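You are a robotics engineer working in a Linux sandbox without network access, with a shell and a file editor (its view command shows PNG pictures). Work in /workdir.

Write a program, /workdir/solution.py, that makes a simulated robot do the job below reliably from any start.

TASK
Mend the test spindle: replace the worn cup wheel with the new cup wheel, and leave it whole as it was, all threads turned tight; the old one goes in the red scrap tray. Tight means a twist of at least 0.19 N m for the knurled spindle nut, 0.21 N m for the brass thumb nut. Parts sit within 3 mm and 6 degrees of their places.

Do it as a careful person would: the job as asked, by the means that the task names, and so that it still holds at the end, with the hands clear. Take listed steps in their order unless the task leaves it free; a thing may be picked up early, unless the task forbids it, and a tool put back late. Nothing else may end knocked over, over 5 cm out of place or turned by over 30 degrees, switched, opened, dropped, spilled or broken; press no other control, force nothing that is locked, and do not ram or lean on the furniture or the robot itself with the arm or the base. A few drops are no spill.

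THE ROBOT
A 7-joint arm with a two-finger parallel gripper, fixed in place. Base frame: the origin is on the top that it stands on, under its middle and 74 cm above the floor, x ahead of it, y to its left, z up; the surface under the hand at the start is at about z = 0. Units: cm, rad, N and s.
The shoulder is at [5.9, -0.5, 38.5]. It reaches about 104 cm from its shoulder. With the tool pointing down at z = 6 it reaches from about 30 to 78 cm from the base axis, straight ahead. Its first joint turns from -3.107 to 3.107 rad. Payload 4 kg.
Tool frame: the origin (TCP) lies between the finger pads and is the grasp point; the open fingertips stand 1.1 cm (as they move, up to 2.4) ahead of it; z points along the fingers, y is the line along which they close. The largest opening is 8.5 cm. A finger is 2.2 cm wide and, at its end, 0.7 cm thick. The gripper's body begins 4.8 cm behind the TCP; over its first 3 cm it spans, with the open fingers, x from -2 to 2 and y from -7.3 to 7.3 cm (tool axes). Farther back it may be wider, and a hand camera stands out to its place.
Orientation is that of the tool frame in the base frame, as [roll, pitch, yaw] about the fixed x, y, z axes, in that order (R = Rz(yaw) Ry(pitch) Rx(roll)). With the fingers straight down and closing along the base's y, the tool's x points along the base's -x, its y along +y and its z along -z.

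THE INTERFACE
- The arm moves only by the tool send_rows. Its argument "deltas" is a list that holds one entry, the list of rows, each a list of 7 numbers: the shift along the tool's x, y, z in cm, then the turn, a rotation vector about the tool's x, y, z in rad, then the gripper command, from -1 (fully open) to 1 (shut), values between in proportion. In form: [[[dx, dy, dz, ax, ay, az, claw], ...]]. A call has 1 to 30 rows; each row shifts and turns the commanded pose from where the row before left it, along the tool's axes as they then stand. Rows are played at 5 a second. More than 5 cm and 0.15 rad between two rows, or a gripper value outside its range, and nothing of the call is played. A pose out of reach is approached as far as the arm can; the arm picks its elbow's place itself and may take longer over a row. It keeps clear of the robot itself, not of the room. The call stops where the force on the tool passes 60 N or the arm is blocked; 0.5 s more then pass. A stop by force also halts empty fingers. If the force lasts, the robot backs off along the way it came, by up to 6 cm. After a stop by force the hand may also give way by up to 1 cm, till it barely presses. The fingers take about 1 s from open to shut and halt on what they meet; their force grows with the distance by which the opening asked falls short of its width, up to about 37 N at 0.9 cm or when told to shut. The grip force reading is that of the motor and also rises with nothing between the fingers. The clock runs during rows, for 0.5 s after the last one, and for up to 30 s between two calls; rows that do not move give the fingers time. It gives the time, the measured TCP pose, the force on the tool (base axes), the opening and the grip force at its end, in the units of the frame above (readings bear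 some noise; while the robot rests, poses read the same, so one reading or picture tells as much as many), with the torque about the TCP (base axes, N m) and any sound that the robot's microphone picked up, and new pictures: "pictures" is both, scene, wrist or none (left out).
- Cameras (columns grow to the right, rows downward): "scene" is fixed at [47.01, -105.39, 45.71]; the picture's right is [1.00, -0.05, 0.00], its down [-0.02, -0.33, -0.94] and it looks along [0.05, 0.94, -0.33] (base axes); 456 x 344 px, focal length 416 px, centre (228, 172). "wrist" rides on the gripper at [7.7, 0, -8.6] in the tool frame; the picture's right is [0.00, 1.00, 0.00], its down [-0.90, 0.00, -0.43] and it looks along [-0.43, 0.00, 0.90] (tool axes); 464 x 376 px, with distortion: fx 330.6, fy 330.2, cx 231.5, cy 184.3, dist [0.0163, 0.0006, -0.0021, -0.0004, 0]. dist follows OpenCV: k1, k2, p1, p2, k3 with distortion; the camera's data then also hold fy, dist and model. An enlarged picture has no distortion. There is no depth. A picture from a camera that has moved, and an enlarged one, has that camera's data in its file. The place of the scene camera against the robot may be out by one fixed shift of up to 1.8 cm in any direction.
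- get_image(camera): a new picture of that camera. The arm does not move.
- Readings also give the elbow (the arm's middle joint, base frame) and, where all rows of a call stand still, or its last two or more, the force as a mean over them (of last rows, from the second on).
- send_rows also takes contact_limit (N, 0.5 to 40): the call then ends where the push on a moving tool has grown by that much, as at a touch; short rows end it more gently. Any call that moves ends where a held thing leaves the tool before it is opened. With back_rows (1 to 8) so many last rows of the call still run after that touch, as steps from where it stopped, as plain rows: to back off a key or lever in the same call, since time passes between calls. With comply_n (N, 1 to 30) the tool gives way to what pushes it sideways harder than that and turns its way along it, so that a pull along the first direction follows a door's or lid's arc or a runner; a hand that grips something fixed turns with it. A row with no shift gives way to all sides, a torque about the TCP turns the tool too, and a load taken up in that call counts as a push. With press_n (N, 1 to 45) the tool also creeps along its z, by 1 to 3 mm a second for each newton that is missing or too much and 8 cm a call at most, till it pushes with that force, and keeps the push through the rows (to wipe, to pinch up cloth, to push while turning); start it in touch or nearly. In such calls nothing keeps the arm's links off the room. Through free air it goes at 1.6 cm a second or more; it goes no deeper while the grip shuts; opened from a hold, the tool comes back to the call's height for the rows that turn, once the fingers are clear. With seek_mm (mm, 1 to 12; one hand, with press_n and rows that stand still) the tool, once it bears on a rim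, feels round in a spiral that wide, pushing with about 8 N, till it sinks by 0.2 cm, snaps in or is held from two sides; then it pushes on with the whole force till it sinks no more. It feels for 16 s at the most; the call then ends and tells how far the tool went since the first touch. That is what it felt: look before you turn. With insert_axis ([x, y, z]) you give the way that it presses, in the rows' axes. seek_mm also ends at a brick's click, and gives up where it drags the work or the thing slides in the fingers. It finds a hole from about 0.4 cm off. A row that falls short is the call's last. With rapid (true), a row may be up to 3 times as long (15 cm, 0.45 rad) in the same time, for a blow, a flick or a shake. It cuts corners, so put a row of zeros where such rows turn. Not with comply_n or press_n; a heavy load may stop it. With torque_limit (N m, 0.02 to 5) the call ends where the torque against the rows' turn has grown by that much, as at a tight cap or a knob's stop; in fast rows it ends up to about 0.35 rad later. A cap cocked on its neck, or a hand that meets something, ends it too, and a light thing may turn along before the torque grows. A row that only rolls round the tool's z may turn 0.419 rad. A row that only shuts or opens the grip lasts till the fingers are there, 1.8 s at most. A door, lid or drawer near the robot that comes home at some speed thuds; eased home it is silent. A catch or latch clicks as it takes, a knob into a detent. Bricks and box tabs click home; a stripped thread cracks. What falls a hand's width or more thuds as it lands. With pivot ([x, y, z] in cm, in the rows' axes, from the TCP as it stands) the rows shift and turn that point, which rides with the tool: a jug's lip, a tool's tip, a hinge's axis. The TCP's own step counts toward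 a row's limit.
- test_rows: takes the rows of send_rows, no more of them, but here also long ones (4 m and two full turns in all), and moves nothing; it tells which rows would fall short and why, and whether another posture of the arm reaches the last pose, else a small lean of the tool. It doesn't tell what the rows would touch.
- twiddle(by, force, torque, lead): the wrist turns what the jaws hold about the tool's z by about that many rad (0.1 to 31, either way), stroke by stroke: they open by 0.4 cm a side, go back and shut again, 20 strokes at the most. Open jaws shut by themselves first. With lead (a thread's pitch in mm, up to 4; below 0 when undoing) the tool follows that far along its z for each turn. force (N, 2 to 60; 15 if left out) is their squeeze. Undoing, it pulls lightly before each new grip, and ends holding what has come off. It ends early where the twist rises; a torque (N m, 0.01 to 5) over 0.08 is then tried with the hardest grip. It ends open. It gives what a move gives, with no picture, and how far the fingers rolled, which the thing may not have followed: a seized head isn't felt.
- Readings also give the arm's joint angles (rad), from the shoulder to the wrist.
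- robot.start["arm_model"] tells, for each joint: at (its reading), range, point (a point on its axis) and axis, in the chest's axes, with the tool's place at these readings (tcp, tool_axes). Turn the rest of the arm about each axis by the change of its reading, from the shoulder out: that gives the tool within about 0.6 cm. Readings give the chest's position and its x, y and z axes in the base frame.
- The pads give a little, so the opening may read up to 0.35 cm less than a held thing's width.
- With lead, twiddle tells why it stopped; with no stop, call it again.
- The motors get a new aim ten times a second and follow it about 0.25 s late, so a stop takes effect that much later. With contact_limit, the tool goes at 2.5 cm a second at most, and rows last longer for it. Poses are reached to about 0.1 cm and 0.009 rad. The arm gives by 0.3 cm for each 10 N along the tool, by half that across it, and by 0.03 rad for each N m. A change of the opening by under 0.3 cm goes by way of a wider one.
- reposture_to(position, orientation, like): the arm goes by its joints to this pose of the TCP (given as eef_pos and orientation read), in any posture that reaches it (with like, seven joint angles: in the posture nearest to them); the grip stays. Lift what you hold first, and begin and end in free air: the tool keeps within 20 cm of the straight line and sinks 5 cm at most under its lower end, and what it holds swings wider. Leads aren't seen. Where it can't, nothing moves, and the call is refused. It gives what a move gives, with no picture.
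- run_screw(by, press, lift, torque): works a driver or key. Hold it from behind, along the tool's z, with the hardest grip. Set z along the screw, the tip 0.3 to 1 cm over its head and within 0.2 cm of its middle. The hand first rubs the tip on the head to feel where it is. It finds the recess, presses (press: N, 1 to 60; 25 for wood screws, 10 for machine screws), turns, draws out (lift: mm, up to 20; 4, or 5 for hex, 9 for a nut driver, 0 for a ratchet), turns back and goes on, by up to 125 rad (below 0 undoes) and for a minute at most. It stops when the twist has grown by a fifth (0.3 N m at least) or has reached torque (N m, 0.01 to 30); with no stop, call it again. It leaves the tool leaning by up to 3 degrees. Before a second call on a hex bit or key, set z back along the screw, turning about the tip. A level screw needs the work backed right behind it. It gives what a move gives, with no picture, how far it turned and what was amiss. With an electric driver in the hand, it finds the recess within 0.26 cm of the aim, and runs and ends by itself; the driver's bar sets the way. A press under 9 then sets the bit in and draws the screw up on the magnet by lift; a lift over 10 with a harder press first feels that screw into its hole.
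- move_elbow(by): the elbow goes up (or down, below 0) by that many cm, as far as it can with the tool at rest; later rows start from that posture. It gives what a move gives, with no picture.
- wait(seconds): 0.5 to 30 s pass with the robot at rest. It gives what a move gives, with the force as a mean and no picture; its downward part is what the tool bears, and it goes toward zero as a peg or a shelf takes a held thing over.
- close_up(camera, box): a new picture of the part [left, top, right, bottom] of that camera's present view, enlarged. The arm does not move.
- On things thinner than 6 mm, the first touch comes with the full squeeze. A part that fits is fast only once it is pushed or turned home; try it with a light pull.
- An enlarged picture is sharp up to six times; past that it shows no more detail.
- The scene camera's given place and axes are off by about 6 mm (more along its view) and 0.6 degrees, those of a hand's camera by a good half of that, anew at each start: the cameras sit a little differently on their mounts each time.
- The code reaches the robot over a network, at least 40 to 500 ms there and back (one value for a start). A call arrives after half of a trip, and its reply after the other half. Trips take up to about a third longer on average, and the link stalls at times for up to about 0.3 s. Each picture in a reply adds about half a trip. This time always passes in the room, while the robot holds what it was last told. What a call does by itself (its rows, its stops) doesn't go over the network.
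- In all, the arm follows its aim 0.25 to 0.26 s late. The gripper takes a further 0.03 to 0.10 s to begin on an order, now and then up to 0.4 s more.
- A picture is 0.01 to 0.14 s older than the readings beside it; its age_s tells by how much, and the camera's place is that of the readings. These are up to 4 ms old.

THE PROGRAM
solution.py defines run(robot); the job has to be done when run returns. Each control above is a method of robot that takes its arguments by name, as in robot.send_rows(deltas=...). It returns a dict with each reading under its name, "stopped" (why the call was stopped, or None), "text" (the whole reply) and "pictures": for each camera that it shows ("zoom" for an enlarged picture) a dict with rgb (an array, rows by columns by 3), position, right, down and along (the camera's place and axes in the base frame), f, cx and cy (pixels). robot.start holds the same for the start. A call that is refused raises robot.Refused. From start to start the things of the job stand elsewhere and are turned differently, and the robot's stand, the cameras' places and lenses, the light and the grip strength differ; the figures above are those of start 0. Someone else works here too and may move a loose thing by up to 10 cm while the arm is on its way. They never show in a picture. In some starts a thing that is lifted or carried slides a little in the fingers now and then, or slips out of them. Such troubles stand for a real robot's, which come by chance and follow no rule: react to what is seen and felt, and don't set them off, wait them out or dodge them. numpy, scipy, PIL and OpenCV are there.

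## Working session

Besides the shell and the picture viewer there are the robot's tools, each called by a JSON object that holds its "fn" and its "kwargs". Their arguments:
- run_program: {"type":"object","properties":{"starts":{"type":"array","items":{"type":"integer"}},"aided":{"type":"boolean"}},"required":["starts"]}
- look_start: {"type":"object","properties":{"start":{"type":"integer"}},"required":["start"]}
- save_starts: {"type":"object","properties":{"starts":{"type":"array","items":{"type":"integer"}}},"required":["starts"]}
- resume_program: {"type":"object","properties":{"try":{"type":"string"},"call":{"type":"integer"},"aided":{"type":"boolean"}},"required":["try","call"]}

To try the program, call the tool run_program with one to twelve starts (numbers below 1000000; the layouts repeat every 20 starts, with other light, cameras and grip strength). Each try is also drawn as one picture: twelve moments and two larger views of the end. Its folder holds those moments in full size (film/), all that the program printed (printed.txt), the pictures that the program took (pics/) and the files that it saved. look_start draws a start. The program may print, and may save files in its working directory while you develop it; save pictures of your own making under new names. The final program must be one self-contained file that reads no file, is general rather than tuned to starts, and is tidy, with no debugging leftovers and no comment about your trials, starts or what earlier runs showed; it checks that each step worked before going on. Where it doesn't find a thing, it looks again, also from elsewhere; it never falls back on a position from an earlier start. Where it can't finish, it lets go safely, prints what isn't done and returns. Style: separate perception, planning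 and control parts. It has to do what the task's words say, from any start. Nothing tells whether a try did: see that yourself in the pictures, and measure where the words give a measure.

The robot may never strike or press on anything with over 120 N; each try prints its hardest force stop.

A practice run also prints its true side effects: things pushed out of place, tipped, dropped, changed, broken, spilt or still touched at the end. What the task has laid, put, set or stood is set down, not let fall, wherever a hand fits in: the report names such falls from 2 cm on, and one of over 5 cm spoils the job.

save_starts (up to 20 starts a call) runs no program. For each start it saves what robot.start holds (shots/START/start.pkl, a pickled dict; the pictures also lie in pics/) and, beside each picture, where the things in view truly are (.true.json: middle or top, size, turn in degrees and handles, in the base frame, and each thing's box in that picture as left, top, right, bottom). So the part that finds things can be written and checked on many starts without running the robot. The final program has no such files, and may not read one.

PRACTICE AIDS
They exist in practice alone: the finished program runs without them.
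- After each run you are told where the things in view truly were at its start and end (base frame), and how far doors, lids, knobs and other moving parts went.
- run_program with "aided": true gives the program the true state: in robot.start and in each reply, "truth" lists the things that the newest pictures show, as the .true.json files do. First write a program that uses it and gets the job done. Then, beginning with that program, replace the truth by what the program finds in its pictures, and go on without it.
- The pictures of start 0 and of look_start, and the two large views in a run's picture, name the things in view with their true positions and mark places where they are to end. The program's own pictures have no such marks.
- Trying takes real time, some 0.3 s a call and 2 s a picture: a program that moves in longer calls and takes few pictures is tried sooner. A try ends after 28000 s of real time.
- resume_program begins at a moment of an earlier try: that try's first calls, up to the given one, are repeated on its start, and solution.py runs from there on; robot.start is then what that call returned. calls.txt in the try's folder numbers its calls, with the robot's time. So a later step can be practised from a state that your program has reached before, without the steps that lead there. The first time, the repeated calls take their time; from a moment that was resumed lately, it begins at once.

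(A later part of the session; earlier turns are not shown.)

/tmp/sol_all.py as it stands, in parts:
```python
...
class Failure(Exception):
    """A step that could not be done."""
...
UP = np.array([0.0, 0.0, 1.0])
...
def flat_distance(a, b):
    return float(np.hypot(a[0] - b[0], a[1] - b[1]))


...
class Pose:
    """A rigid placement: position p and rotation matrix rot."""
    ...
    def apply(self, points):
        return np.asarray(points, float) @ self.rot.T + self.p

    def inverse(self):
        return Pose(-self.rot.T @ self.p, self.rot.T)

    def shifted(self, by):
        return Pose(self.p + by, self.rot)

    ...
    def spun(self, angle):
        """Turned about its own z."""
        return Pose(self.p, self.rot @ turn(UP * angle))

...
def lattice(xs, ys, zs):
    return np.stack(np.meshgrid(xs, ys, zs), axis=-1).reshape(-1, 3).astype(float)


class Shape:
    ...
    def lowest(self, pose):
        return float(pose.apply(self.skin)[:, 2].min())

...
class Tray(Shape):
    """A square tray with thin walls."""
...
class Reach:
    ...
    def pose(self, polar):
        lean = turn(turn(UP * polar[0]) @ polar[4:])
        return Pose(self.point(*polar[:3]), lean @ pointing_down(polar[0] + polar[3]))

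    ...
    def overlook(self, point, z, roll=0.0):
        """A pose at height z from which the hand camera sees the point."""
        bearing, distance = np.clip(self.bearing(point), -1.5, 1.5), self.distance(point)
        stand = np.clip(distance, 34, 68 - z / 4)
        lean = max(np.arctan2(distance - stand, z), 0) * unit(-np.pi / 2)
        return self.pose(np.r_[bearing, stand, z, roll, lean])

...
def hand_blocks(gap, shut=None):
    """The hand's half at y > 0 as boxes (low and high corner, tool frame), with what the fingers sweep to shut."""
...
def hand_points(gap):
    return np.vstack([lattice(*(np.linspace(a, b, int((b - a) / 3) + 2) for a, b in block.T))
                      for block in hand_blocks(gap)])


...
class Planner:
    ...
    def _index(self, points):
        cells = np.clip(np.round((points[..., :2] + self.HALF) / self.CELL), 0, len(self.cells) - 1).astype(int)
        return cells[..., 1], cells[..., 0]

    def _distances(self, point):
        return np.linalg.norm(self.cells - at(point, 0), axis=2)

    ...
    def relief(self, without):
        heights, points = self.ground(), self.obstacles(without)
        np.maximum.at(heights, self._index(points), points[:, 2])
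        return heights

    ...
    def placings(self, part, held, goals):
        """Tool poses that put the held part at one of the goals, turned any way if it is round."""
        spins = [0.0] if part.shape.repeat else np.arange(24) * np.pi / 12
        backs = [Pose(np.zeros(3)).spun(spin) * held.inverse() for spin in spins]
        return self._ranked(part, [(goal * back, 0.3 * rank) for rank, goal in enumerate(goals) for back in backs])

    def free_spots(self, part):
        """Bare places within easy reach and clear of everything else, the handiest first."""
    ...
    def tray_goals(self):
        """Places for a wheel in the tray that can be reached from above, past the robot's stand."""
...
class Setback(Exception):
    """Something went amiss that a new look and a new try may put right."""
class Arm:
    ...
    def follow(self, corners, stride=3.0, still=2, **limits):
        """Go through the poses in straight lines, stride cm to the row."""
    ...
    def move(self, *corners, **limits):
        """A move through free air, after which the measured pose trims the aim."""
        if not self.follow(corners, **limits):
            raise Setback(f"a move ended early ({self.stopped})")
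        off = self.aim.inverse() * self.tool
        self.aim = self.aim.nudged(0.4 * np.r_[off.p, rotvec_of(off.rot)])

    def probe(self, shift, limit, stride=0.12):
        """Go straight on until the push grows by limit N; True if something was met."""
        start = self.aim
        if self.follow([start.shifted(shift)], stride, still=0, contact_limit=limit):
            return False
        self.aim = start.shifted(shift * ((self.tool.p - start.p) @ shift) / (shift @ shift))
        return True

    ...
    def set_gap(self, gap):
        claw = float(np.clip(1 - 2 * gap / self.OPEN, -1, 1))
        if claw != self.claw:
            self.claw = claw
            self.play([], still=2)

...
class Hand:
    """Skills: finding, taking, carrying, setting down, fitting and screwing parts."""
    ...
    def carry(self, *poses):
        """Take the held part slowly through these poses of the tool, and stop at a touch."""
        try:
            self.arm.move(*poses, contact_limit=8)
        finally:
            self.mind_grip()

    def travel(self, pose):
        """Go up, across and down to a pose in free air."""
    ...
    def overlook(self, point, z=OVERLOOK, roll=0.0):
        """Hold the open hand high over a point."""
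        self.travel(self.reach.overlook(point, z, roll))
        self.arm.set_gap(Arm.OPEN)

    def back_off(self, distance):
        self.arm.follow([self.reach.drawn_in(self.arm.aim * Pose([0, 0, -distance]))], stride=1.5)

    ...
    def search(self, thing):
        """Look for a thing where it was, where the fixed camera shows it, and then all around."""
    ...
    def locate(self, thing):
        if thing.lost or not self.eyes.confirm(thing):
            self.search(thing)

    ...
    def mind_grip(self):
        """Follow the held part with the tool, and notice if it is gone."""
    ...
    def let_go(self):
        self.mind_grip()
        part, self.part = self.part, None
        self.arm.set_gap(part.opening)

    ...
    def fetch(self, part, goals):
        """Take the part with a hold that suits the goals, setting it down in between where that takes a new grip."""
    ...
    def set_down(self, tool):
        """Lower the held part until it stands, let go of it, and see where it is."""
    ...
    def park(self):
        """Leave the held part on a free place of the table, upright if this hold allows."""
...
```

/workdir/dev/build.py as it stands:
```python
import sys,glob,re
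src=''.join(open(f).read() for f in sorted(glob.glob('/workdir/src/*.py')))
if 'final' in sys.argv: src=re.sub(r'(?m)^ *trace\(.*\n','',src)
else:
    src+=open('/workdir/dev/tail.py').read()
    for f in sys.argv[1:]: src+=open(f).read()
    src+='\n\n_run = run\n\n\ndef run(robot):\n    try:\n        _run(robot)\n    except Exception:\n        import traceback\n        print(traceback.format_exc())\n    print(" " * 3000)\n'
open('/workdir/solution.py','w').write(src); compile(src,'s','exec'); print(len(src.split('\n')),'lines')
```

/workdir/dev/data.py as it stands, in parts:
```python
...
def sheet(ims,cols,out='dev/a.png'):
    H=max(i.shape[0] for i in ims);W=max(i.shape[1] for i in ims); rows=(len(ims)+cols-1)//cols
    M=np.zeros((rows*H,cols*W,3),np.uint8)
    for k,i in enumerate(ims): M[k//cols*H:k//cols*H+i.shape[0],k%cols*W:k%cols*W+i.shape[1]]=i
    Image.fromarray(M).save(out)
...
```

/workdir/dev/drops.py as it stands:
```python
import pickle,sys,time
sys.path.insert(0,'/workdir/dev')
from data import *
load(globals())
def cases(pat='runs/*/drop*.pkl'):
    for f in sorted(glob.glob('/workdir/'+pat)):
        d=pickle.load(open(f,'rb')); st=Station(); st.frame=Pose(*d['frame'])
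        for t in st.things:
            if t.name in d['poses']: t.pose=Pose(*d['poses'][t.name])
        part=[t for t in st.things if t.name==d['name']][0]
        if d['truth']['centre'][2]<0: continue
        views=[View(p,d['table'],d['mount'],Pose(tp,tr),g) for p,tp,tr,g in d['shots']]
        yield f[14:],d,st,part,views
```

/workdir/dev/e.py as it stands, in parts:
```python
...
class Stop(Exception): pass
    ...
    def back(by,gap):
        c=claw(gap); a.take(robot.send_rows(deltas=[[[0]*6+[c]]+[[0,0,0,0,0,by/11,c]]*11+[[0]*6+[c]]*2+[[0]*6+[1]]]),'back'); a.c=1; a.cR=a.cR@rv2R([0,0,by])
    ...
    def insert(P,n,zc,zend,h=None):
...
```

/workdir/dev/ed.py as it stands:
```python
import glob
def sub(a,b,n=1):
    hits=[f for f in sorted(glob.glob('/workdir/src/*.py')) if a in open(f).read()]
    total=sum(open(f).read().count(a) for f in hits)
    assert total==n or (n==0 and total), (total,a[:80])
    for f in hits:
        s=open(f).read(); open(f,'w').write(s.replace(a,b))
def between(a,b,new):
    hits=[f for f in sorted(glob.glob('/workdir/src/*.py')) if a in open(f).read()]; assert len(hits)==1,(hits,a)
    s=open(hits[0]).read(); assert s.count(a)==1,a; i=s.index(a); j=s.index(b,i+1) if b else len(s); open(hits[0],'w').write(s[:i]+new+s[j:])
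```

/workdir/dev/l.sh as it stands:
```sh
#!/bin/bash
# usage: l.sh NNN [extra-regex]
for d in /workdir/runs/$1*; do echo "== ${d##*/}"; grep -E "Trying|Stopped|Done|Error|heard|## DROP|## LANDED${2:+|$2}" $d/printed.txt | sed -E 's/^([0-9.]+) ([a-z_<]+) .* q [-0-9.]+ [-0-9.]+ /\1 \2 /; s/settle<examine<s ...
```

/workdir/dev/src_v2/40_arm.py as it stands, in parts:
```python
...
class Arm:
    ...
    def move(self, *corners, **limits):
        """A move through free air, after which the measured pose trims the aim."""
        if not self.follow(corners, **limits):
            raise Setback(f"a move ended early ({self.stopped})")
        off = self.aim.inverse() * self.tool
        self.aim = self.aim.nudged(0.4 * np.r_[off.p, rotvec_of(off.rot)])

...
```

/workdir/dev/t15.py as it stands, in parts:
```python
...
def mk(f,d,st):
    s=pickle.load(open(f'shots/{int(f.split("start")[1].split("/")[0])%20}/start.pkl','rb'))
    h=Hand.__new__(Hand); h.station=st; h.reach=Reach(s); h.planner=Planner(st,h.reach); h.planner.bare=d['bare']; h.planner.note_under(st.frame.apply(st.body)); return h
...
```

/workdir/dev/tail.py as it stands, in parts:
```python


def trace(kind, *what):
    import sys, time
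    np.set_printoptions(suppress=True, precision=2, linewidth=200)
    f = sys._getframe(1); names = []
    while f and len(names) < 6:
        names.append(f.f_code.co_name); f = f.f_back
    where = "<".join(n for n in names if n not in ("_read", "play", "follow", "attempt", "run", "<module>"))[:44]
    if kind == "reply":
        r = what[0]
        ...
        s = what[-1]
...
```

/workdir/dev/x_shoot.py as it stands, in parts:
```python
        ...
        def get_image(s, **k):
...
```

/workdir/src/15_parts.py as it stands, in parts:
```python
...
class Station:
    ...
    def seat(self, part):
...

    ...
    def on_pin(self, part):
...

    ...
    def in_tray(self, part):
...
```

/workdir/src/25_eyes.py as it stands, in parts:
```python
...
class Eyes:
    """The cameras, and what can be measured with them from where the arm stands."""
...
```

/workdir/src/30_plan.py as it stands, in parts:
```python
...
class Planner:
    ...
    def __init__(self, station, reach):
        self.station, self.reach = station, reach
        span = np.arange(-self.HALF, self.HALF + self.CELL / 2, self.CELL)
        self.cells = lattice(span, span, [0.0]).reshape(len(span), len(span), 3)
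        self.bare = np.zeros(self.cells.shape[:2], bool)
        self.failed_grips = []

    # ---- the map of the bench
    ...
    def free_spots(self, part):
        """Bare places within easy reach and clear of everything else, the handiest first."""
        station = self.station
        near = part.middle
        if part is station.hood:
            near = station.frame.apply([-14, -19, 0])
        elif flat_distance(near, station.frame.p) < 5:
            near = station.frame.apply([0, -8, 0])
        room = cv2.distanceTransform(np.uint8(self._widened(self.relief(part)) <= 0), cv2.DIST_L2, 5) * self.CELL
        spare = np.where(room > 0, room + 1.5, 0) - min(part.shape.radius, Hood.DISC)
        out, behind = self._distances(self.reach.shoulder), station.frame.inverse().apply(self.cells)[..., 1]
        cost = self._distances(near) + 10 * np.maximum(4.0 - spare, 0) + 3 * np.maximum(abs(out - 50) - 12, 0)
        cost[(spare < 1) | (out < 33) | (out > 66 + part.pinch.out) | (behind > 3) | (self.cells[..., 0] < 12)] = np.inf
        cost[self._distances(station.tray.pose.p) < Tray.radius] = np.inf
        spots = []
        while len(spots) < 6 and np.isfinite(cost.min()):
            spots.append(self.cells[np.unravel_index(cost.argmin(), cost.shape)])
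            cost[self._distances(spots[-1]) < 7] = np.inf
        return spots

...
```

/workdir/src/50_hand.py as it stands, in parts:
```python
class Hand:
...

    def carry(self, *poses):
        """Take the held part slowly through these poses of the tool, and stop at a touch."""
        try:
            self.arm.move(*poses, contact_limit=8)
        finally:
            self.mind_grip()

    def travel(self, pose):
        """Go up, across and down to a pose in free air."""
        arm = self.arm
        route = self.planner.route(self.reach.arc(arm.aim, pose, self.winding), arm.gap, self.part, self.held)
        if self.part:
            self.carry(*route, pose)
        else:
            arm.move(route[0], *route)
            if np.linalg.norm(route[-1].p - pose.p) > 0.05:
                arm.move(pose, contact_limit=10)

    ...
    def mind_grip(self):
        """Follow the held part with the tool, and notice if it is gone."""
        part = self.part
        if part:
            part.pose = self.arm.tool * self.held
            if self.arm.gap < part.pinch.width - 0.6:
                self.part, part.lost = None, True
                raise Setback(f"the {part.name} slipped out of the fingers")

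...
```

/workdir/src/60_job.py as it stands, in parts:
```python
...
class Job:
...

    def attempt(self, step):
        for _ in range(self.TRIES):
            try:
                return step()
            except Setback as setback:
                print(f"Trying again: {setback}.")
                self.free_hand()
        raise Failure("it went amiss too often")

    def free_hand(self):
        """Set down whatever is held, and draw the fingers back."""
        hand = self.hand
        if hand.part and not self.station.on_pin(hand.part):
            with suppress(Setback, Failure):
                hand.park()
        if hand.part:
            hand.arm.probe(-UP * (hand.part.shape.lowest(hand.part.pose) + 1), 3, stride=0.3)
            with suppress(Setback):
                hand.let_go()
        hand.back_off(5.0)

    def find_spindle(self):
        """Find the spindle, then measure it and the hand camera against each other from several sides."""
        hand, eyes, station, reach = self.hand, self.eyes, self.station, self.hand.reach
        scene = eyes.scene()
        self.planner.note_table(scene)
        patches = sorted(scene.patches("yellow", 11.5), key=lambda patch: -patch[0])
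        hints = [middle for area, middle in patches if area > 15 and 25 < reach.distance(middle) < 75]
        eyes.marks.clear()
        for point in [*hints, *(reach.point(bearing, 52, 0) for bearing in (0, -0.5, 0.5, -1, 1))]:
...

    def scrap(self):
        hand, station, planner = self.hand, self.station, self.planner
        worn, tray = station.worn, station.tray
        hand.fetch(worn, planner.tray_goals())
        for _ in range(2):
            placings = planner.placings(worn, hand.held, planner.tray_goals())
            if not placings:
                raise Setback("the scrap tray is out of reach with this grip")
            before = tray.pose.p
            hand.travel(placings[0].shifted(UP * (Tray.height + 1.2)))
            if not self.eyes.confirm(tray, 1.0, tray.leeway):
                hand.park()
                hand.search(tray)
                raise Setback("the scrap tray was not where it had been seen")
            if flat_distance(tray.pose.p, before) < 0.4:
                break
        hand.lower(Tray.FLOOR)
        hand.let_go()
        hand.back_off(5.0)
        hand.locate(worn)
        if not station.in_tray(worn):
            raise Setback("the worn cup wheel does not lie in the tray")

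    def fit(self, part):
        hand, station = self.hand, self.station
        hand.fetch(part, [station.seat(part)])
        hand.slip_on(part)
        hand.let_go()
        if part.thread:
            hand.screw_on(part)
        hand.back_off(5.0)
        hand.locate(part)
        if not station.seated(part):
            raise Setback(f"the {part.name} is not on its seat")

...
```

```bash
cd /workdir; dev/l.sh 020 "settle|carry.*stopped"
```

```text
== 020_start0
 # settle scrap tray 0.94 [ 72.5 -37.78 0. ] tilt 0.0 head 45.0
 # settle new cup wheel 0.91 [37.07 10.84 0.14] tilt 0.3 head 0.3
217.8 move<carry<travel stopped in row 14: the force on the tool changed by as much as was asked; the commanded pose now lies on the row's line, as fa
Trying again: a move ended early (stopped in row 14: the force on the tool changed by as much as was asked; the commanded pose now lies on the row's l
219.4 move<carry<travel stopped in row 1: the force on the tool changed by as much as was asked; the commanded pose now lies on the row's line, as far
Trying again: the brass thumb nut is not where it was seen.
 # settle brass thumb nut 0.97 [ 56.38 -23.91 0.22] tilt 0.6 head 0.0
Stopped: there is no free place for the worn cup wheel.
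== 020_start13
 # settle scrap tray 0.94 [ 12.05 -24.64 0. ] tilt 0.0 head 87.9
 # settle new cup wheel 0.91 [ 86.29 -18.04 0.11] tilt 0.4 head 0.4
 # settle scrap tray 0.94 [ 12.1 -24.58 0. ] tilt 0.0 head 2.2
Trying again: the scrap tray was not where it had been seen.
Trying again: the new cup wheel is not where it was seen.
 # settle new cup wheel 0.92 [ 94.43 -12.3 0.15] tilt 0.4 head 0.3
Done
== 020_start4
 # settle scrap tray 0.94 [12.12 25.19 0. ] tilt 0.0 head 0.4
 # settle new cup wheel 0.93 [72.7 22. 0.18] tilt 0.5 head 0.6
Done
```

```bash
cd /workdir; sed -i 's/s\/ +\/ \/g/s\/: the force on the tool changed.*\/ touch\/; s\/ +\/ \/g/' dev/l.sh; cat > dev/s.sh <<'E'
#!/bin/bash
# usage: s.sh dir t0 t1
awk -v a=$2 -v b=$3 '{ if ($1+0>0) t=$1+0; if (t>=a && t<=b) print }' /workdir/runs/$1/printed.txt | sed -E 's/: the force on the tool changed.*/ touch/; s/ +/ /g; s/, /,/g' | cut -c1-190
E
chmod +x dev/s.sh; dev/s.sh 020_start0 208 228; echo; dev/s.sh 020_start0 555 580; echo; grep -n "scrap tray" runs/020_start13/printed.txt | grep confirm; grep -n "scrap tray" runs/020_start4/printed.txt | grep confirm; ls runs/020_start0/pics/*.png | tail -3
```

```text
208.6 probe<unscrew<pick [51.86,-19.14,17.21] [3.14,-0.002,1.705] F [0.4,-0.3,0.0] M 0.0 gap 2.73 q -0.99 1.391
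 # confirm confirm<check_grip<take_hold<unscrew<pick<ta brass thumb nut 0.97 [ 51.83 -19.1 14.39] tilt 0.1 head 0.0
210.3 probe<pick<take_off [51.82,-19.13,18.05] [3.14,-0.002,1.705] F [0.0,0.4,-0.5] M 0.01 gap 2.73 q -0.998 1.398
217.8 move<carry<travel [56.23,-23.61,9.37] [-3.14,0.004,0.347] F [1.3,-0.3,0.5] M -0.06 gap 2.73 q -0.602 0.297 stopped in row 14 touch
Trying again: a move ended early (stopped in row 14 touch
219.4 move<carry<travel [56.41,-23.69,8.84] [-3.14,0.004,0.349] F [1.5,-1.4,-0.2] M -0.03 gap 2.73 q -0.595 0.3 stopped in row 1 touch
220.6 probe<free_hand [56.42,-23.7,8.83] [-3.14,0.004,0.349] F [0.8,-0.8,0.4] M 0.0 gap 2.73 q -0.595 0.302 stopped in row 2 touch
222.1 set_gap<let_go<free_hand [56.51,-24.19,8.85] [-3.138,0.005,0.342] F [4.48,-4.28,-0.76] M -0.12 gap 4.23 q -0.595 0.309
224.1 back_off<free_hand [56.43,-23.75,13.85] [-3.14,0.003,0.347] F [-0.1,-0.24,0.14] M 0.01 gap 4.34 q -0.628 0.337
227.4 move<travel<reach_for [56.44,-23.82,13.34] [-3.138,0.005,-0.538] F [0.22,0.03,-0.3] M 0.0 gap 4.34 q -0.415 -0.401
 # confirm confirm<reach_for<pick<take_off brass thumb nut 0.19 [ 57.42 -24.05 6.05] tilt 1.8 head -77.6
Trying again: the brass thumb nut is not where it was seen.

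563.4 move<carry<travel [67.54,-35.89,8.78] [-3.135,-0.007,1.306] F [0.12,0.11,-4.09] M -0.01 gap 1.33 q -0.719 1.663
 # confirm confirm<scrap scrap tray 0.59 [ 72.64 -37.94 0. ] tilt 0.0 head 48.5
568.0 probe<free_hand [67.61,-35.9,4.65] [-3.138,-0.005,1.305] F [0.5,0.0,-3.0] M -0.02 gap 1.33 q -0.702 1.662 stopped in row 16 touch
569.4 set_gap<let_go<free_hand [67.6,-35.9,4.66] [-3.138,-0.007,1.305] F [0.11,-0.06,-0.29] M -0.01 gap 2.8 q -0.702 1.662
572.1 back_off<free_hand [67.59,-35.91,9.44] [-3.138,-0.007,1.305] F [-0.17,-0.1,-0.11] M 0.01 gap 2.8 q -0.702 1.665
Stopped: there is no free place for the worn cup wheel. Not done: lay the worn cup wheel in the scrap tray; fit the new cup wheel; fit the wheel flange; fit the knurled spindle nut; fit the 
 

192:  # confirm confirm<scrap scrap tray 0.0 [ 12.17 -24.57   0.  ] tilt 0.0 head 88.0
216:  # confirm confirm<scrap scrap tray 0.62 [ 12.12 -24.62   0.  ] tilt 0.0 head -1.3
204:  # confirm confirm<scrap scrap tray 0.77 [12.06 25.16  0.  ] tilt 0.0 head 0.9
runs/020_start0/pics/260_zoom.png
runs/020_start0/pics/264_wrist.png
runs/020_start0/pics/268_wrist.png
```

```bash
cd /workdir; cat > /tmp/e6.py <<'E'
import sys; sys.path.insert(0,'/workdir/dev')
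from ed import *
between('def hand_points(gap)','def clearances','''def hand_points(gap):
    half = np.vstack([lattice(*(np.linspace(a, b, int((b - a) / 3) + 2) for a, b in block.T))
                      for block in hand_blocks(gap)])
    return np.vstack([half, half * [1, -1, 1]])


''')
E
python /tmp/e6.py; cat > dev/t16.py <<'E'
import sys; sys.path.insert(0,'dev')
from t15 import *
ims=[];seen=set()
for f,d,st,part,views in cases():
    k=f.split('/')[0]
    if k in seen or len(seen)>=8: continue
    seen.add(k); h=mk(f,d,st); P=h.planner
    for p in (st.brass,st.hood,st.knurled,st.flange,st.worn): p.pose=st.seat(p)
    o=k
    for p in (st.brass,st.hood,st.knurled,st.flange,st.worn):
        s=P.free_spots(p)
        if not s: o+=' none'; continue
        p.pose=Pose(s[0],st.frame.spun(np.pi).rot); o+=f' {st.frame.inverse().apply(s[0]).round()[:2]}'
    print(o)
    r=P.relief(None); im=cv2.applyColorMap(np.uint8(np.sqrt(r/27)*255),cv2.COLORMAP_VIRIDIS)[...,::-1].copy()
    c=tuple(int(x) for x in P._index(h.reach.shoulder)[::-1])
    for R in (33,66): cv2.circle(im,c,2*R,(255,255,255),1)
    im=im[100:380,220:440][::-1].copy(); cv2.putText(im,k[4:],(3,12),0,0.4,(255,255,255),1); ims.append(im)
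sheet(ims,4)
E
python dev/t16.py
```

```text
016_start10 [18.  2.] [-14. -19.] [  0. -14.] [  9. -14.] [  4. -24.]
016_start11 [18. -4.] [ -1. -18.] [ 14. -13.] [ 10. -26.] [ 41. -17.]
016_start12 [19. -0.] [  2. -18.] [ 16. -13.] [ 12. -26.] none
016_start2 [19. -3.] [ -1. -18.] [ 14. -13.] [ 10. -25.] [ 23. -12.]
016_start3 [  5. -13.] [-14. -19.] [  2. -21.] [ -2. -13.] [ -4. -28.]
016_start4 [19. -3.] [ -1. -18.] [ 14. -13.] [  9. -25.] [ 23. -12.]
016_start7 [18. -3.] [ -1. -18.] [ 14. -13.] [  9. -25.] [ 22. -12.]
016_start8 [19. -0.] [  9. -26.] [ 10. -14.] [ 18. -11.] [ 38. -28.]
```

View /workdir/dev/a.png

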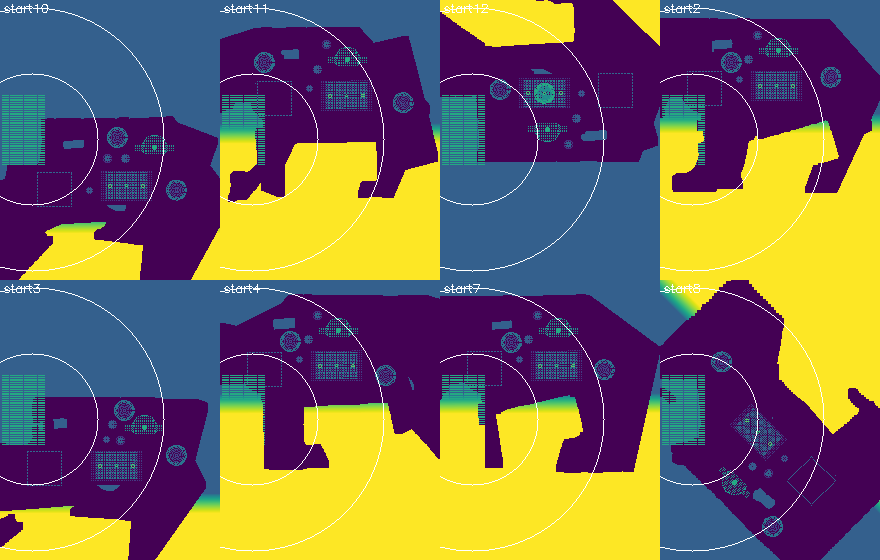

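```bash
cd /workdir; cat > /tmp/e7.py <<'E'
import sys; sys.path.insert(0,'/workdir/dev')
from ed import *
between('        cost = self._distances(near) + 10','        spots = []','''        cost = (self._distances(near) + 6 * np.maximum(4.0 - spare, 0) + 3 * np.maximum(abs(out - 50) - 12, 0)
                + 2 * np.maximum(behind - 3, 0))
        cost[(spare < 1) | (out < 33) | (out > 66 + part.pinch.out) | (self.cells[..., 0] < 12)] = np.inf
        for point in [station.tray.pose.p, *self.bumps]:
            cost[self._distances(point) < Tray.radius] = np.inf
''')
sub('''        self.failed_grips = []
''','''        self.failed_grips, self.bumps = [], []
''')
sub('''        if part:
            heights = np.minimum(np.maximum.accumulate''','''        for bump in self.bumps:
            needed = np.maximum(needed, [(bump[2] + 3) * (flat_distance(pose.p, bump) < 6) for pose in across])
        if part:
            heights = np.minimum(np.maximum.accumulate''')
between('    def carry(self','    def travel(self','''    def carry(self, *poses):
        """Take the held part slowly through these poses of the tool; at a touch, stop and lift it clear."""
        try:
            self.arm.move(*poses, contact_limit=8)
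        except Setback:
            self.mind_grip()
            self.planner.bumps.append(self.arm.tool.p)
            self.arm.probe(1.5 * UP, 20, stride=0.45)
            raise
        finally:
            self.mind_grip()

''')
between('    def scrap(self','    def fit(self','''    def scrap(self):
        hand, station, planner = self.hand, self.station, self.planner
        worn, tray = station.worn, station.tray
        hand.overlook(tray.middle)
        hand.locate(tray)
        if worn.lost:
            hand.search(worn)
        if not (worn.upside_down and station.in_tray(worn)):
            hand.fetch(worn, planner.tray_goals())
            hand.set_down(planner.placings(worn, hand.held, planner.tray_goals())[0])
            hand.overlook(tray.middle)
            hand.locate(tray)
        if not station.in_tray(worn):
            raise Setback("the worn cup wheel does not lie in the tray")

''')
between('    def attempt(self','    def find_spindle','''    def attempt(self, step):
        self.planner.bumps.clear()
        for _ in range(self.TRIES):
            try:
                return step()
            except Setback as setback:
                print(f"Trying again: {setback}.")
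                self.free_hand()
        raise Failure("it went amiss too often")

    def free_hand(self):
        """Set down whatever is held, and draw the fingers back."""
        hand = self.hand
        for _ in range(3):
            if hand.part and not self.station.on_pin(hand.part):
                with suppress(Setback, Failure):
                    hand.park()
        if hand.part:
            hand.arm.probe(-UP * (hand.part.shape.lowest(hand.part.pose) + 1), 3, stride=0.3)
            with suppress(Setback):
                hand.let_go()
        hand.back_off(5.0)

''')
sub('''raise Setback(f"a move ended early ({self.stopped})")''','''raise Setback(f"a move ended early ({self.stopped.split(';')[0]})")''')
E
python /tmp/e7.py; python dev/build.py; grep -h "slipped\|left the\|leaves" runs/014_*/printed.txt | grep -v Trying | cut -c1-330 | head -5
```

```text
1665 lines
517.8 move<travel<slip_on [69.22, -31.91, 19.23] [3.129, 0.003, 1.044] F [0.1, -0.6, 2.4] M 0.01 gap 0.0 q -0.44 1.401 stopped in row 7: the held thing left the tool; the commanded pose is now the measured one
821.2 move<travel<slip_on [57.24, -3.85, 26.7] [-3.138, -0.005, -1.571] F [0.8, -0.6, 1.5] M 0.0 gap 0.0 q 0.431 -1.267 stopped in row 8: the held thing left the tool; the commanded pose is now the measured one
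211.2 move<travel<set_down [48.03, 46.14, 26.78] [-3.14, 0.061, 1.576] F [0.02, 0.57, 0.01] M 0.0 gap 0.0 q -0.55 0.501 heard: thud, thud, thud stopped in row 15: the held thing left the tool; the commanded pose is now the measured one
437.1 move<travel<slip_on [69.28, -21.84, 19.49] [3.142, -0.009, -0.52] F [-0.1, -0.3, 1.6] M 0.01 gap 0.0 q -0.072 -0.216 stopped in row 7: the held thing left the tool; the commanded pose is now the measured one
564.1 move<travel<slip_on [72.66, -23.52, 20.81] [3.142, -0.004, -1.852] F [-0.6, -0.2, 0.4] M -0.01 gap 0.02 q 0.216 -1.464 stopped in row 8: the held thing left the tool; the commanded pose is now the measured one
```

```bash
cd /workdir; cat > dev/x_drop.py <<'E'


# ---- development only: let parts fall during carries
_rng = np.random.default_rng()
_carry, _settle = Hand.carry, Eyes.settle
_count = {}
CHANCE = {"brass thumb nut": 0.5, "wheel hood": 0.0, "knurled spindle nut": 0.5, "wheel flange": 0.5, "worn cup wheel": 0.4, "new cup wheel": 0.4}


def _true(robot, name):
    for cam in ("wrist", "scene"):
        for t in robot.get_image(camera=cam).get("truth", []):
            if t["name"] == name: return t


def _drop_carry(self, *poses):
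    part, arm = self.part, self.arm
    way = [arm.aim, *poses]
    legs = [(k, np.linalg.norm(b.p - a.p)) for k, (a, b) in enumerate(zip(way, way[1:])) if max(part.shape.lowest(a * self.held), part.shape.lowest(b * self.held)) > 5.5]
    if sum(l for _, l in legs) < 3 or _count.get(part.name, 0) >= 1 or _rng.random() > CHANCE[part.name]:
        return _carry(self, *poses)
    _count[part.name] = _count.get(part.name, 0) + 1
    w = np.array([l for _, l in legs]); k = legs[_rng.choice(len(legs), p=w / w.sum())][0]
    arm.follow(way[1:k + 1] + [way[k].shifted(_rng.random() * (way[k + 1].p - way[k].p))], stride=1.5)
    self.mind_grip()
    start = self.station.frame.inverse().apply(part.pose.p)
    arm.set_gap(part.pinch.width + 0.5)
    arm.set_gap(0)
    print("## DROP", part.name, "local", start.round(1), "call", _calls[0])
    self.mind_grip()
    return _carry(self, *poses[k:])


_calls = [0]


def _told_settle(self, thing, point, views):
    import pickle
    _calls[0] += 1
    before = {x.name: (x.pose.p, x.pose.rot) for x in self.station.things if x.pose}
    ok = _settle(self, thing, point, views)
    if thing.name in before:
        t = _true(self.robot, thing.name)
        for v in views: v._maps = {}
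        pickle.dump(dict(name=thing.name, truth=t, point=point, frame=(self.station.frame.p, self.station.frame.rot), poses=before,
                         views=[{k: (x.p, x.rot) if isinstance(x, Pose) else np.uint8(x) if k == "rgb" else x for k, x in v.__dict__.items() if k != "gradients"} for v in views]), open(f"settle{_calls[0]}.pkl", "wb"))
        if t: print("## LANDED", _calls[0], thing.name, self.station.frame.inverse().apply(t["centre"]).round(1), "tilt", t["tilt"], *(["err", (thing.middle - t["centre"]).round(1), round(np.degrees(thing.pose.tilt))] if ok else ["NO, off", round(flat_distance(point, t["centre"]))]))
        else: print("## LANDED unseen", ok)
    return ok


Hand.carry, Eyes.settle = _drop_carry, _told_settle
E
python dev/build.py dev/x_drop.py
```

```text
1717 lines
```

{"fn": "run_program", "kwargs": {"starts": [0,2,3,8,12,14], "aided": true}}

```text
start 0: the program ran to its end; ended at 1357 s after 611 calls; force stops 0; side effects: ts scrap was pushed out of place; picture: runs/021_start0/film.png
truly, at the start (base frame, cm): new cup wheel middle [37.1, 10.9, 2.0], turned -85.0 degrees; wheel flange middle [46.0, -13.4, 8.5], turned -45.0 degrees; wheel hood middle [47.1, -12.3, 10.5], turned -45.0 degrees; knurled spindle nut middle [46.0, -13.4, 10.9], turned -45.0 degrees; brass thumb nut middle [51.8, -19.2, 13.9], turned -45.0 degrees; worn cup wheel middle [46.0, -13.4, 8.0], turned -45.0 degrees; scrap top [72.5, -37.8, 0.4], turned -45.0 degrees; spindle leaflet middle [60.5, 15.7, 13.3], turned -45.0 degrees
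truly, at the end (base frame, cm): new cup wheel middle [37.1, 10.9, 2.0], turned -85.0 degrees; wheel flange middle [63.5, -24.0, 1.3], turned -45.0 degrees; wheel hood middle [29.5, -30.0, 5.2], turned 135.0 degrees; knurled spindle nut middle [38.5, -24.6, 1.1], turned -86.0 degrees; brass thumb nut middle [42.3, -29.0, 1.4], turned 132.0 degrees; worn cup wheel middle [56.7, -39.6, 3.2], turned 171.0 degrees; scrap top [56.3, -38.6, 1.2], turned -75.0 degrees; red scrap tray middle [56.4, -38.6, 2.3], turned -75.0 degrees

start 2: the program ran to its end; ended at 1191 s after 465 calls; force stops 0; side effects: none; picture: runs/021_start2/film.png
truly, at the start (base frame, cm): new cup wheel middle [75.2, 31.2, 2.0], turned -159.0 degrees; wheel flange middle [48.0, 26.9, 8.5], turned 180.0 degrees; wheel hood middle [48.0, 25.4, 10.5], turned 180.0 degrees; knurled spindle nut middle [48.0, 26.9, 10.9], turned 180.0 degrees; brass thumb nut middle [39.8, 26.9, 13.9], turned 180.0 degrees; worn cup wheel middle [48.0, 26.9, 8.0], turned 180.0 degrees; scrap top [12.0, 25.4, 0.4], turned 180.0 degrees; welded test plate middle [22.0, 47.9, 0.7], turned -176.0 degrees; red scrap tray middle [12.0, 25.4, 1.5], turned 180.0 degrees
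truly, at the end (base frame, cm): new cup wheel middle [75.2, 31.2, 2.0], turned -159.0 degrees; wheel flange middle [45.2, 36.5, 1.7], turned -152.0 degrees; wheel hood middle [48.2, 46.1, 5.2], turned 28.0 degrees; knurled spindle nut middle [33.6, 40.1, 1.1], turned -120.0 degrees; brass thumb nut middle [29.5, 30.0, 0.9], turned -73.0 degrees; worn cup wheel middle [48.0, 26.9, 8.0], turned 180.0 degrees; scrap top [12.0, 25.4, 0.4], turned 180.0 degrees; spindle leaflet middle [57.2, -3.3, 13.3], turned -163.0 degrees

start 3: the program ran to its end; ended at 1110 s after 480 calls; force stops 0; side effects: none; picture: runs/021_start3/film.png
truly, at the start (base frame, cm): new cup wheel middle [78.1, -17.9, 2.0], turned 69.0 degrees; wheel hood middle [48.0, -24.6, 10.5], turned 180.0 degrees; knurled spindle nut middle [48.0, -23.1, 10.9], turned 180.0 degrees; brass thumb nut middle [39.8, -23.1, 13.9], turned 180.0 degrees; worn cup wheel middle [48.0, -23.1, 8.0], turned 180.0 degrees; scrap top [12.0, -24.6, 0.4], turned 180.0 degrees; spindle leaflet middle [37.1, -56.1, 13.3], turned 176.0 degrees
truly, at the end (base frame, cm): new cup wheel middle [48.0, -23.1, 8.0], turned 62.0 degrees; wheel hood middle [48.0, -24.6, 10.5], turned 180.0 degrees; knurled spindle nut middle [48.0, -23.1, 10.9], turned 76.0 degrees; brass thumb nut middle [39.8, -23.1, 13.9], turned 29.0 degrees; worn cup wheel middle [11.9, -23.4, 2.4], turned -105.0 degrees; spindle leaflet middle [37.1, -56.1, 13.3], turned 176.0 degrees

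start 8: the program ran to its end; ended at 1168 s after 526 calls; force stops 0; side effects: none; picture: runs/021_start8/film.png
truly, at the start (base frame, cm): new cup wheel middle [20.6, 28.9, 2.0], turned 58.0 degrees; wheel hood middle [40.0, -5.2, 10.5], turned -45.0 degrees; brass thumb nut middle [44.8, -12.1, 13.9], turned -45.0 degrees; worn cup wheel middle [39.0, -6.3, 8.0], turned -45.0 degrees; scrap top [65.5, -30.7, 0.4], turned -45.0 degrees; spindle leaflet middle [69.7, 14.4, 13.3], turned -49.0 degrees
truly, at the end (base frame, cm): new cup wheel middle [39.0, -6.3, 8.0], turned -2.0 degrees; wheel hood middle [40.0, -5.3, 10.5], turned -45.0 degrees; brass thumb nut middle [44.8, -12.1, 13.9], turned -139.0 degrees; worn cup wheel middle [65.4, -30.7, 2.4], turned -134.0 degrees; spindle leaflet middle [69.7, 14.4, 13.3], turned -49.0 degrees

start 12: the program ran to its end; ended at 1406 s after 598 calls; force stops 1, the hardest at 66 N; side effects: none; picture: runs/021_start12/film.png
truly, at the start (base frame, cm): new cup wheel middle [19.8, 24.9, 2.0], turned 101.0 degrees; wheel flange middle [42.0, 23.1, 8.5], turned 0.0 degrees; wheel hood middle [42.0, 24.6, 10.5], turned 0.0 degrees; knurled spindle nut middle [42.0, 23.1, 10.9], turned 0.0 degrees; brass thumb nut middle [50.2, 23.1, 13.9], turned 0.0 degrees; worn cup wheel middle [42.0, 23.1, 8.0], turned 0.0 degrees; scrap top [78.0, 24.6, 0.4], turned 0.0 degrees
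truly, at the end (base frame, cm): new cup wheel middle [42.0, 23.2, 8.0], turned -4.0 degrees; wheel hood middle [41.9, 24.6, 10.5], turned 0.0 degrees; brass thumb nut middle [50.2, 23.1, 13.9], turned -36.0 degrees; worn cup wheel middle [78.2, 24.6, 2.4], turned 47.0 degrees; spindle leaflet middle [36.3, 56.8, 13.3], turned 3.0 degrees

start 14: the program ran to its end; ended at 656 s after 235 calls; force stops 0; side effects: none; picture: runs/021_start14/film.png
truly, at the start (base frame, cm): new cup wheel middle [36.4, -5.5, 2.0], turned -43.0 degrees; wheel flange middle [48.7, 10.7, 8.5], turned 45.0 degrees; wheel hood middle [47.6, 11.8, 10.5], turned 45.0 degrees; knurled spindle nut middle [48.7, 10.7, 10.9], turned 45.0 degrees; brass thumb nut middle [54.5, 16.5, 13.9], turned 45.0 degrees; worn cup wheel middle [48.7, 10.7, 8.0], turned 45.0 degrees; scrap top [73.1, 37.2, 0.4], turned 45.0 degrees
truly, at the end (base frame, cm): new cup wheel middle [16.6, -12.3, 4.9], turned -162.0 degrees; wheel flange middle [64.9, 6.5, 1.3], turned 21.0 degrees; wheel hood middle [52.2, -14.0, 5.2], turned 168.0 degrees; knurled spindle nut middle [58.5, 1.0, 1.1], turned -104.0 degrees; brass thumb nut middle [62.1, 23.4, 0.9], turned -65.0 degrees; worn cup wheel middle [72.3, 38.0, 2.4], turned 0.0 degrees; scrap top [73.1, 37.2, 0.4], turned 45.0 degrees
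```

```bash
cd /workdir; dev/l.sh 021 "(carry|travel).*stopped|out of reach" | grep -v "slipped out\|heard"
```

```text
== 021_start0
## DROP brass thumb nut local [13.2 0. 15.8] call 2
## LANDED 3 brass thumb nut [26.3 -0.6 0.9] tilt 180 NO, off 27
## LANDED 4 brass thumb nut [26.3 -0.6 0.9] tilt 180 NO, off 30
## LANDED 5 brass thumb nut [26.3 -0.6 0.9] tilt 180 NO, off 32
## LANDED 6 brass thumb nut [26.3 -0.6 0.9] tilt 180 err [-0.1 0. 0.1] 176
335.2 move<carry<_drop_carry stopped in row 24 touch
Trying again: a move ended early (stopped in row 24 touch
340.9 move<carry<_drop_carry stopped in row 5 touch
348.8 move<carry<_drop_carry stopped in row 7 touch
## LANDED 7 brass thumb nut [17.8 -9.4 0.9] tilt 180 err [-0. 0. 0.] 179
## LANDED 8 brass thumb nut [ 10. -13.7 1.4] tilt 90 NO, off 24
## LANDED 9 brass thumb nut [ 10. -13.7 1.4] tilt 90 err [-0. 0. -0.] 91
500.7 move<carry<_drop_carry stopped in row 1 touch
Trying again: a move ended early (stopped in row 1 touch
## DROP wheel flange local [ 0. 0.1 13. ] call 9
## LANDED 10 wheel flange [0.1 0. 8.5] tilt 0 err [-0.1 -0. 0.1] 0
759.0 move<carry<_drop_carry stopped in row 17 touch
Trying again: a move ended early (stopped in row 17 touch
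765.9 move<carry<_drop_carry stopped in row 6 touch
## LANDED unseen True
## DROP worn cup wheel local [16.4 -5. 14.4] call 11
Trying again: the worn cup wheel does not lie in the tray.
Trying again: the worn cup wheel does not lie in the tray.
Trying again: the worn cup wheel does not lie in the tray.
## LANDED 12 worn cup wheel [ 24.3 -10. 3.2] tilt 6 err [-0. 0.1 0.1] 5
Trying again: the worn cup wheel does not lie in the tray.
## LANDED 13 worn cup wheel [ 24.4 -10. 3.2] tilt 6 err [-0. -0. 0.1] 5
Trying again: the worn cup wheel does not lie in the tray.
## LANDED 14 worn cup wheel [24.3 -9.9 3.2] tilt 6 err [-0. 0. 0.1] 5
Trying again: the worn cup wheel does not lie in the tray.
## LANDED 15 worn cup wheel [ 24.3 -10. 3.2] tilt 6 err [-0. -0. 0.1] 5
Trying again: the worn cup wheel does not lie in the tray.
## LANDED 16 worn cup wheel [ 25.3 -10.5 3.2] tilt 6 err [-0.1 0. 0.1] 5
Trying again: the worn cup wheel does not lie in the tray.
## LANDED 17 worn cup wheel [ 24.8 -11.5 3.3] tilt 6 err [-0.1 0.1 0. ] 5
Trying again: the worn cup wheel does not lie in the tray.
## LANDED 18 worn cup wheel [ 26.1 -11. 3.2] tilt 6 err [-0. -0. 0.1] 5
Trying again: the worn cup wheel does not lie in the tray.
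Stopped: it went amiss too often.
== 021_start12
## DROP brass thumb nut local [15.3 -0. 12.9] call 2
## LANDED 3 brass thumb nut [15.3 0.1 0.9] tilt 0 err [-0. -0. 0.] 0
## LANDED 4 wheel flange [0. 0.1 8.5] tilt 0 err [-0.1 -0. -0.1] 0
Trying again: the knurled spindle nut does not lie in the fingers as it should.
Trying again: the knurled spindle nut does not lie in the fingers as it should.
Trying again: the knurled spindle nut does not lie in the fingers as it should.
## DROP knurled spindle nut local [ 0. -11.2 7.3] call 4
## LANDED 5 knurled spindle nut [ 0. -11.1 1.1] tilt 0 err [-0. -0.1 -0. ] 0
Trying again: the knurled spindle nut does not lie in the fingers as it should.
Trying again: the knurled spindle nut does not lie in the fingers as it should.
Trying again: the knurled spindle nut does not lie in the fingers as it should.
Trying again: the knurled spindle nut does not lie in the fingers as it should.
Done
== 021_start14
## DROP new cup wheel local [-9.5 -2.6 16.2] call 2
## LANDED 3 new cup wheel [-38.9 6.5 4.9] tilt 90 err [ 0. -0. 0.1] 90
Stopped: the fingers cannot get at the new cup wheel.
== 021_start2
## DROP wheel flange local [ 1.9 -5.8 12.2] call 2
## LANDED 3 wheel flange [ 3.2 -9.2 1.7] tilt 133 err [ 0. -0. 0.1] 133
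Trying again: the fingers did not shut on the wheel flange.
Trying again: the wheel flange is not where it was seen.
## LANDED 4 wheel flange [ 3.2 -9.2 1.7] tilt 142 NO, off 13
## LANDED 5 wheel flange [ 3.2 -9.2 1.7] tilt 142 err [ 0. -0. 0.1] 141
Trying again: the fingers did not shut on the wheel flange.
Trying again: the fingers did not shut on the wheel flange.
Trying again: the fingers did not shut on the wheel flange.
Trying again: the wheel flange is not where it was seen.
## LANDED 6 wheel flange [ 2.9 -9.6 1.7] tilt 131 NO, off 13
## LANDED 7 wheel flange [ 2.9 -9.6 1.7] tilt 131 NO, off 14
## LANDED 8 wheel flange [ 2.9 -9.6 1.7] tilt 131 NO, off 1
## LANDED 9 wheel flange [ 2.9 -9.6 1.7] tilt 131 NO, off 3
## LANDED 10 wheel flange [ 2.9 -9.6 1.7] tilt 131 NO, off 5
## LANDED 11 wheel flange [ 2.9 -9.6 1.7] tilt 131 NO, off 9
## LANDED 12 wheel flange [ 2.9 -9.6 1.7] tilt 131 NO, off 2
## LANDED 13 wheel flange [ 2.9 -9.6 1.7] tilt 131 NO, off 33
## LANDED 14 wheel flange [ 2.9 -9.6 1.7] tilt 131 NO, off 31
## LANDED 15 wheel flange [ 2.9 -9.6 1.7] tilt 131 NO, off 17
## LANDED 16 wheel flange [ 2.9 -9.6 1.7] tilt 131 NO, off 18
## LANDED 17 wheel flange [ 2.9 -9.6 1.7] tilt 131 NO, off 10
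## LANDED 18 wheel flange [ 2.9 -9.6 1.7] tilt 131 NO, off 4
## LANDED 19 wheel flange [ 2.9 -9.6 1.7] tilt 131 NO, off 13
## LANDED 20 wheel flange [ 2.9 -9.6 1.7] tilt 131 NO, off 10
## LANDED 21 wheel flange [ 2.9 -9.6 1.7] tilt 131 NO, off 51
## LANDED 22 wheel flange [ 2.9 -9.6 1.7] tilt 131 NO, off 43
## LANDED 23 wheel flange [ 2.9 -9.6 1.7] tilt 131 NO, off 16
## LANDED 24 wheel flange [ 2.9 -9.6 1.7] tilt 131 NO, off 16
## LANDED 25 wheel flange [ 2.9 -9.6 1.7] tilt 131 NO, off 33
## LANDED 26 wheel flange [ 2.9 -9.6 1.7] tilt 131 NO, off 33
## LANDED 27 wheel flange [ 2.9 -9.6 1.7] tilt 131 NO, off 15
## LANDED 28 wheel flange [ 2.9 -9.6 1.7] tilt 131 NO, off 17
## LANDED 29 wheel flange [ 2.9 -9.6 1.7] tilt 131 NO, off 36
Stopped: the wheel flange is nowhere to be seen.
== 021_start3
## DROP new cup wheel local [-21.5 -1.6 9.8] call 2
## LANDED 3 new cup wheel [-17.3 0.7 2.4] tilt 5 err [-0.1 0. 0. ] 5
Done
== 021_start8
## DROP knurled spindle nut local [ 6.3 -7. 14. ] call 2
## LANDED 3 knurled spindle nut [ 6.3 -19.4 1.1] tilt 0 err [ 0. -0. -0.] 0
## DROP wheel flange local [14.9 -9. 7.2] call 3
## LANDED 4 wheel flange [15. -8.7 1.3] tilt 0 err [ 0. -0.1 0. ] 0
## DROP brass thumb nut local [16.4 0.1 6.2] call 4
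## LANDED 5 brass thumb nut [16.4 0. 0.9] tilt 0 err [-0. -0. 0.] 0
Stopped: the brass thumb nut does not seem to be on its seat.
```

```bash
cd /workdir; dev/s.sh 021_start0 322 356; echo; dev/s.sh 021_start0 494 503; echo; dev/s.sh 021_start0 748 768; grep -E "66|force" runs/021_start12/printed.txt | grep -v "changed by" | grep stopped | cut -c1-300
```

```text
326.4 set_gap<close_on<pick<take_off [63.69,-32.89,3.03] [3.122,0.48,-2.391] F [-0.18,-0.5,2.69] M 0.0 gap 3.03 q -0.436 -1.543
 # confirm confirm<check_grip<take_hold<pick<take_off brass thumb nut 0.92 [ 64.2 -32.18 1.76] tilt 178.6 head 1.1
328.3 probe<pick<take_off [63.65,-32.72,3.7] [3.11,0.475,-2.398] F [-0.3,0.7,-5.2] M 0.0 gap 3.03 q -0.429 -1.557
335.2 move<carry<_drop_carry [60.78,-30.85,7.87] [-2.37,-0.562,-0.389] F [3.1,0.3,2.8] M -0.24 gap 3.03 q -1.211 0.59 stopped in row 24 touch
336.8 probe<carry<_drop_carry [60.55,-30.82,8.97] [-2.391,-0.564,-0.372] F [0.8,0.0,-2.9] M -0.07 gap 3.03 q -1.208 0.576
Trying again: a move ended early (stopped in row 24 touch
340.9 move<carry<_drop_carry [55.92,-33.35,11.32] [-2.545,-0.864,-0.162] F [4.3,-1.9,2.1] M -0.54 gap 3.21 q -1.307 0.895 stopped in row 5 touch
342.5 probe<carry<_drop_carry [55.83,-33.24,12.42] [-2.585,-0.86,-0.142] F [5.0,-1.7,-5.2] M -0.89 gap 3.15 q -1.293 0.862
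348.8 move<carry<_drop_carry [50.68,-34.85,8.44] [-2.709,-0.979,-0.002] F [4.1,1.5,-1.4] M -0.77 gap 3.57 q -1.314 1.096 stopped in row 7 touch
350.3 probe<carry<_drop_carry [50.71,-35.11,9.93] [-2.726,-0.981,0.002] F [4.8,-2.1,-3.5] M -0.99 gap 3.46 q -1.318 1.073
355.6 move<carry<_drop_carry [47.21,-33.95,11.36] [-2.852,-0.993,0.311] F [-0.7,-0.1,-0.1] M 0.0 gap 0.01 q -1.377 1.237 heard: thud stopped in row 7 touch

494.4 move<carry<_drop_carry [46.13,-13.5,21.03] [3.103,-0.003,-2.426] F [0.03,0.8,-3.08] M 0.01 gap 2.41 q -0.33 -2.297
 # confirm confirm<check_grip<steer<take_off wheel hood 0.86 [ 45.91 -13.4 10.67] tilt 0.9 head 135.4
498.4 move<carry<_drop_carry [41.76,-17.56,21.02] [3.114,-0.009,-2.433] F [0.14,0.17,-3.21] M 0.04 gap 2.41 q -0.311 -2.18
 # confirm confirm<check_grip<steer<take_off wheel hood 0.87 [ 41.62 -17.54 10.67] tilt 0.5 head 135.1
500.7 move<carry<_drop_carry [41.68,-17.74,20.12] [3.124,-0.016,-2.438] F [-1.0,1.1,-2.7] M -0.04 gap 2.41 q -0.286 -2.196 stopped in row 1 touch
502.3 probe<carry<_drop_carry [41.79,-17.6,21.52] [3.11,-0.014,-2.438] F [-1.0,0.5,-3.6] M -0.02 gap 2.41 q -0.298 -2.176
Trying again: a move ended early (stopped in row 1 touch

759.0 move<carry<_drop_carry [51.0,-32.13,6.4] [-3.138,-0.025,-0.684] F [-0.4,-1.2,1.2] M 0.02 gap 2.47 q -0.225 -0.291 stopped in row 17 touch
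760.6 probe<carry<_drop_carry [51.06,-32.12,7.91] [-3.136,-0.025,-0.684] F [-0.1,0.0,-1.6] M 0.01 gap 2.47 q -0.232 -0.284
Trying again: a move ended early (stopped in row 17 touch
765.9 move<carry<_drop_carry [56.66,-29.13,6.46] [-3.139,-0.025,-0.595] F [0.6,0.9,1.5] M 0.01 gap 2.47 q -0.232 -0.279 stopped in row 6 touch
767.5 probe<carry<_drop_carry [56.59,-29.07,7.87] [-3.139,-0.025,-0.595] F [-0.7,-0.3,-1.5] M 0.05 gap 2.47 q -0.237 -0.276
498.0 back_off<free_hand [42.08, 23.18, 13.97] [-3.138, 0.003, 0.522] F [1.0, -0.5, 7.4] M 0.01 gap 0.0 q -0.4 -0.456 stops so far: 1, the hardest at 66 N stopped in row 4: the force on the tool passed its limit at 66 N (the readings are from after the stop); the commanded pose is now the measured o
1138.3 roll<screw_on<fit [42.0, 23.13, 12.7] [3.141, 0.0, -1.312] F [-0.4, 0.5, 0.0] M -0.23 gap 3.47 q 0.403 -1.431 stops so far: 1, the hardest at 66 N stopped in row 16: the torque grew by the amount asked; the commanded pose is now the measured one
1377.6 roll<screw_on<fit [50.15, 23.14, 15.96] [-3.14, -0.004, 2.482] F [1.1, 0.6, -0.5] M -0.11 gap 2.68 q -0.88 1.337 stops so far: 1, the hardest at 66 N stopped in row 2: the torque grew by the amount asked; the commanded pose is now the measured one
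```

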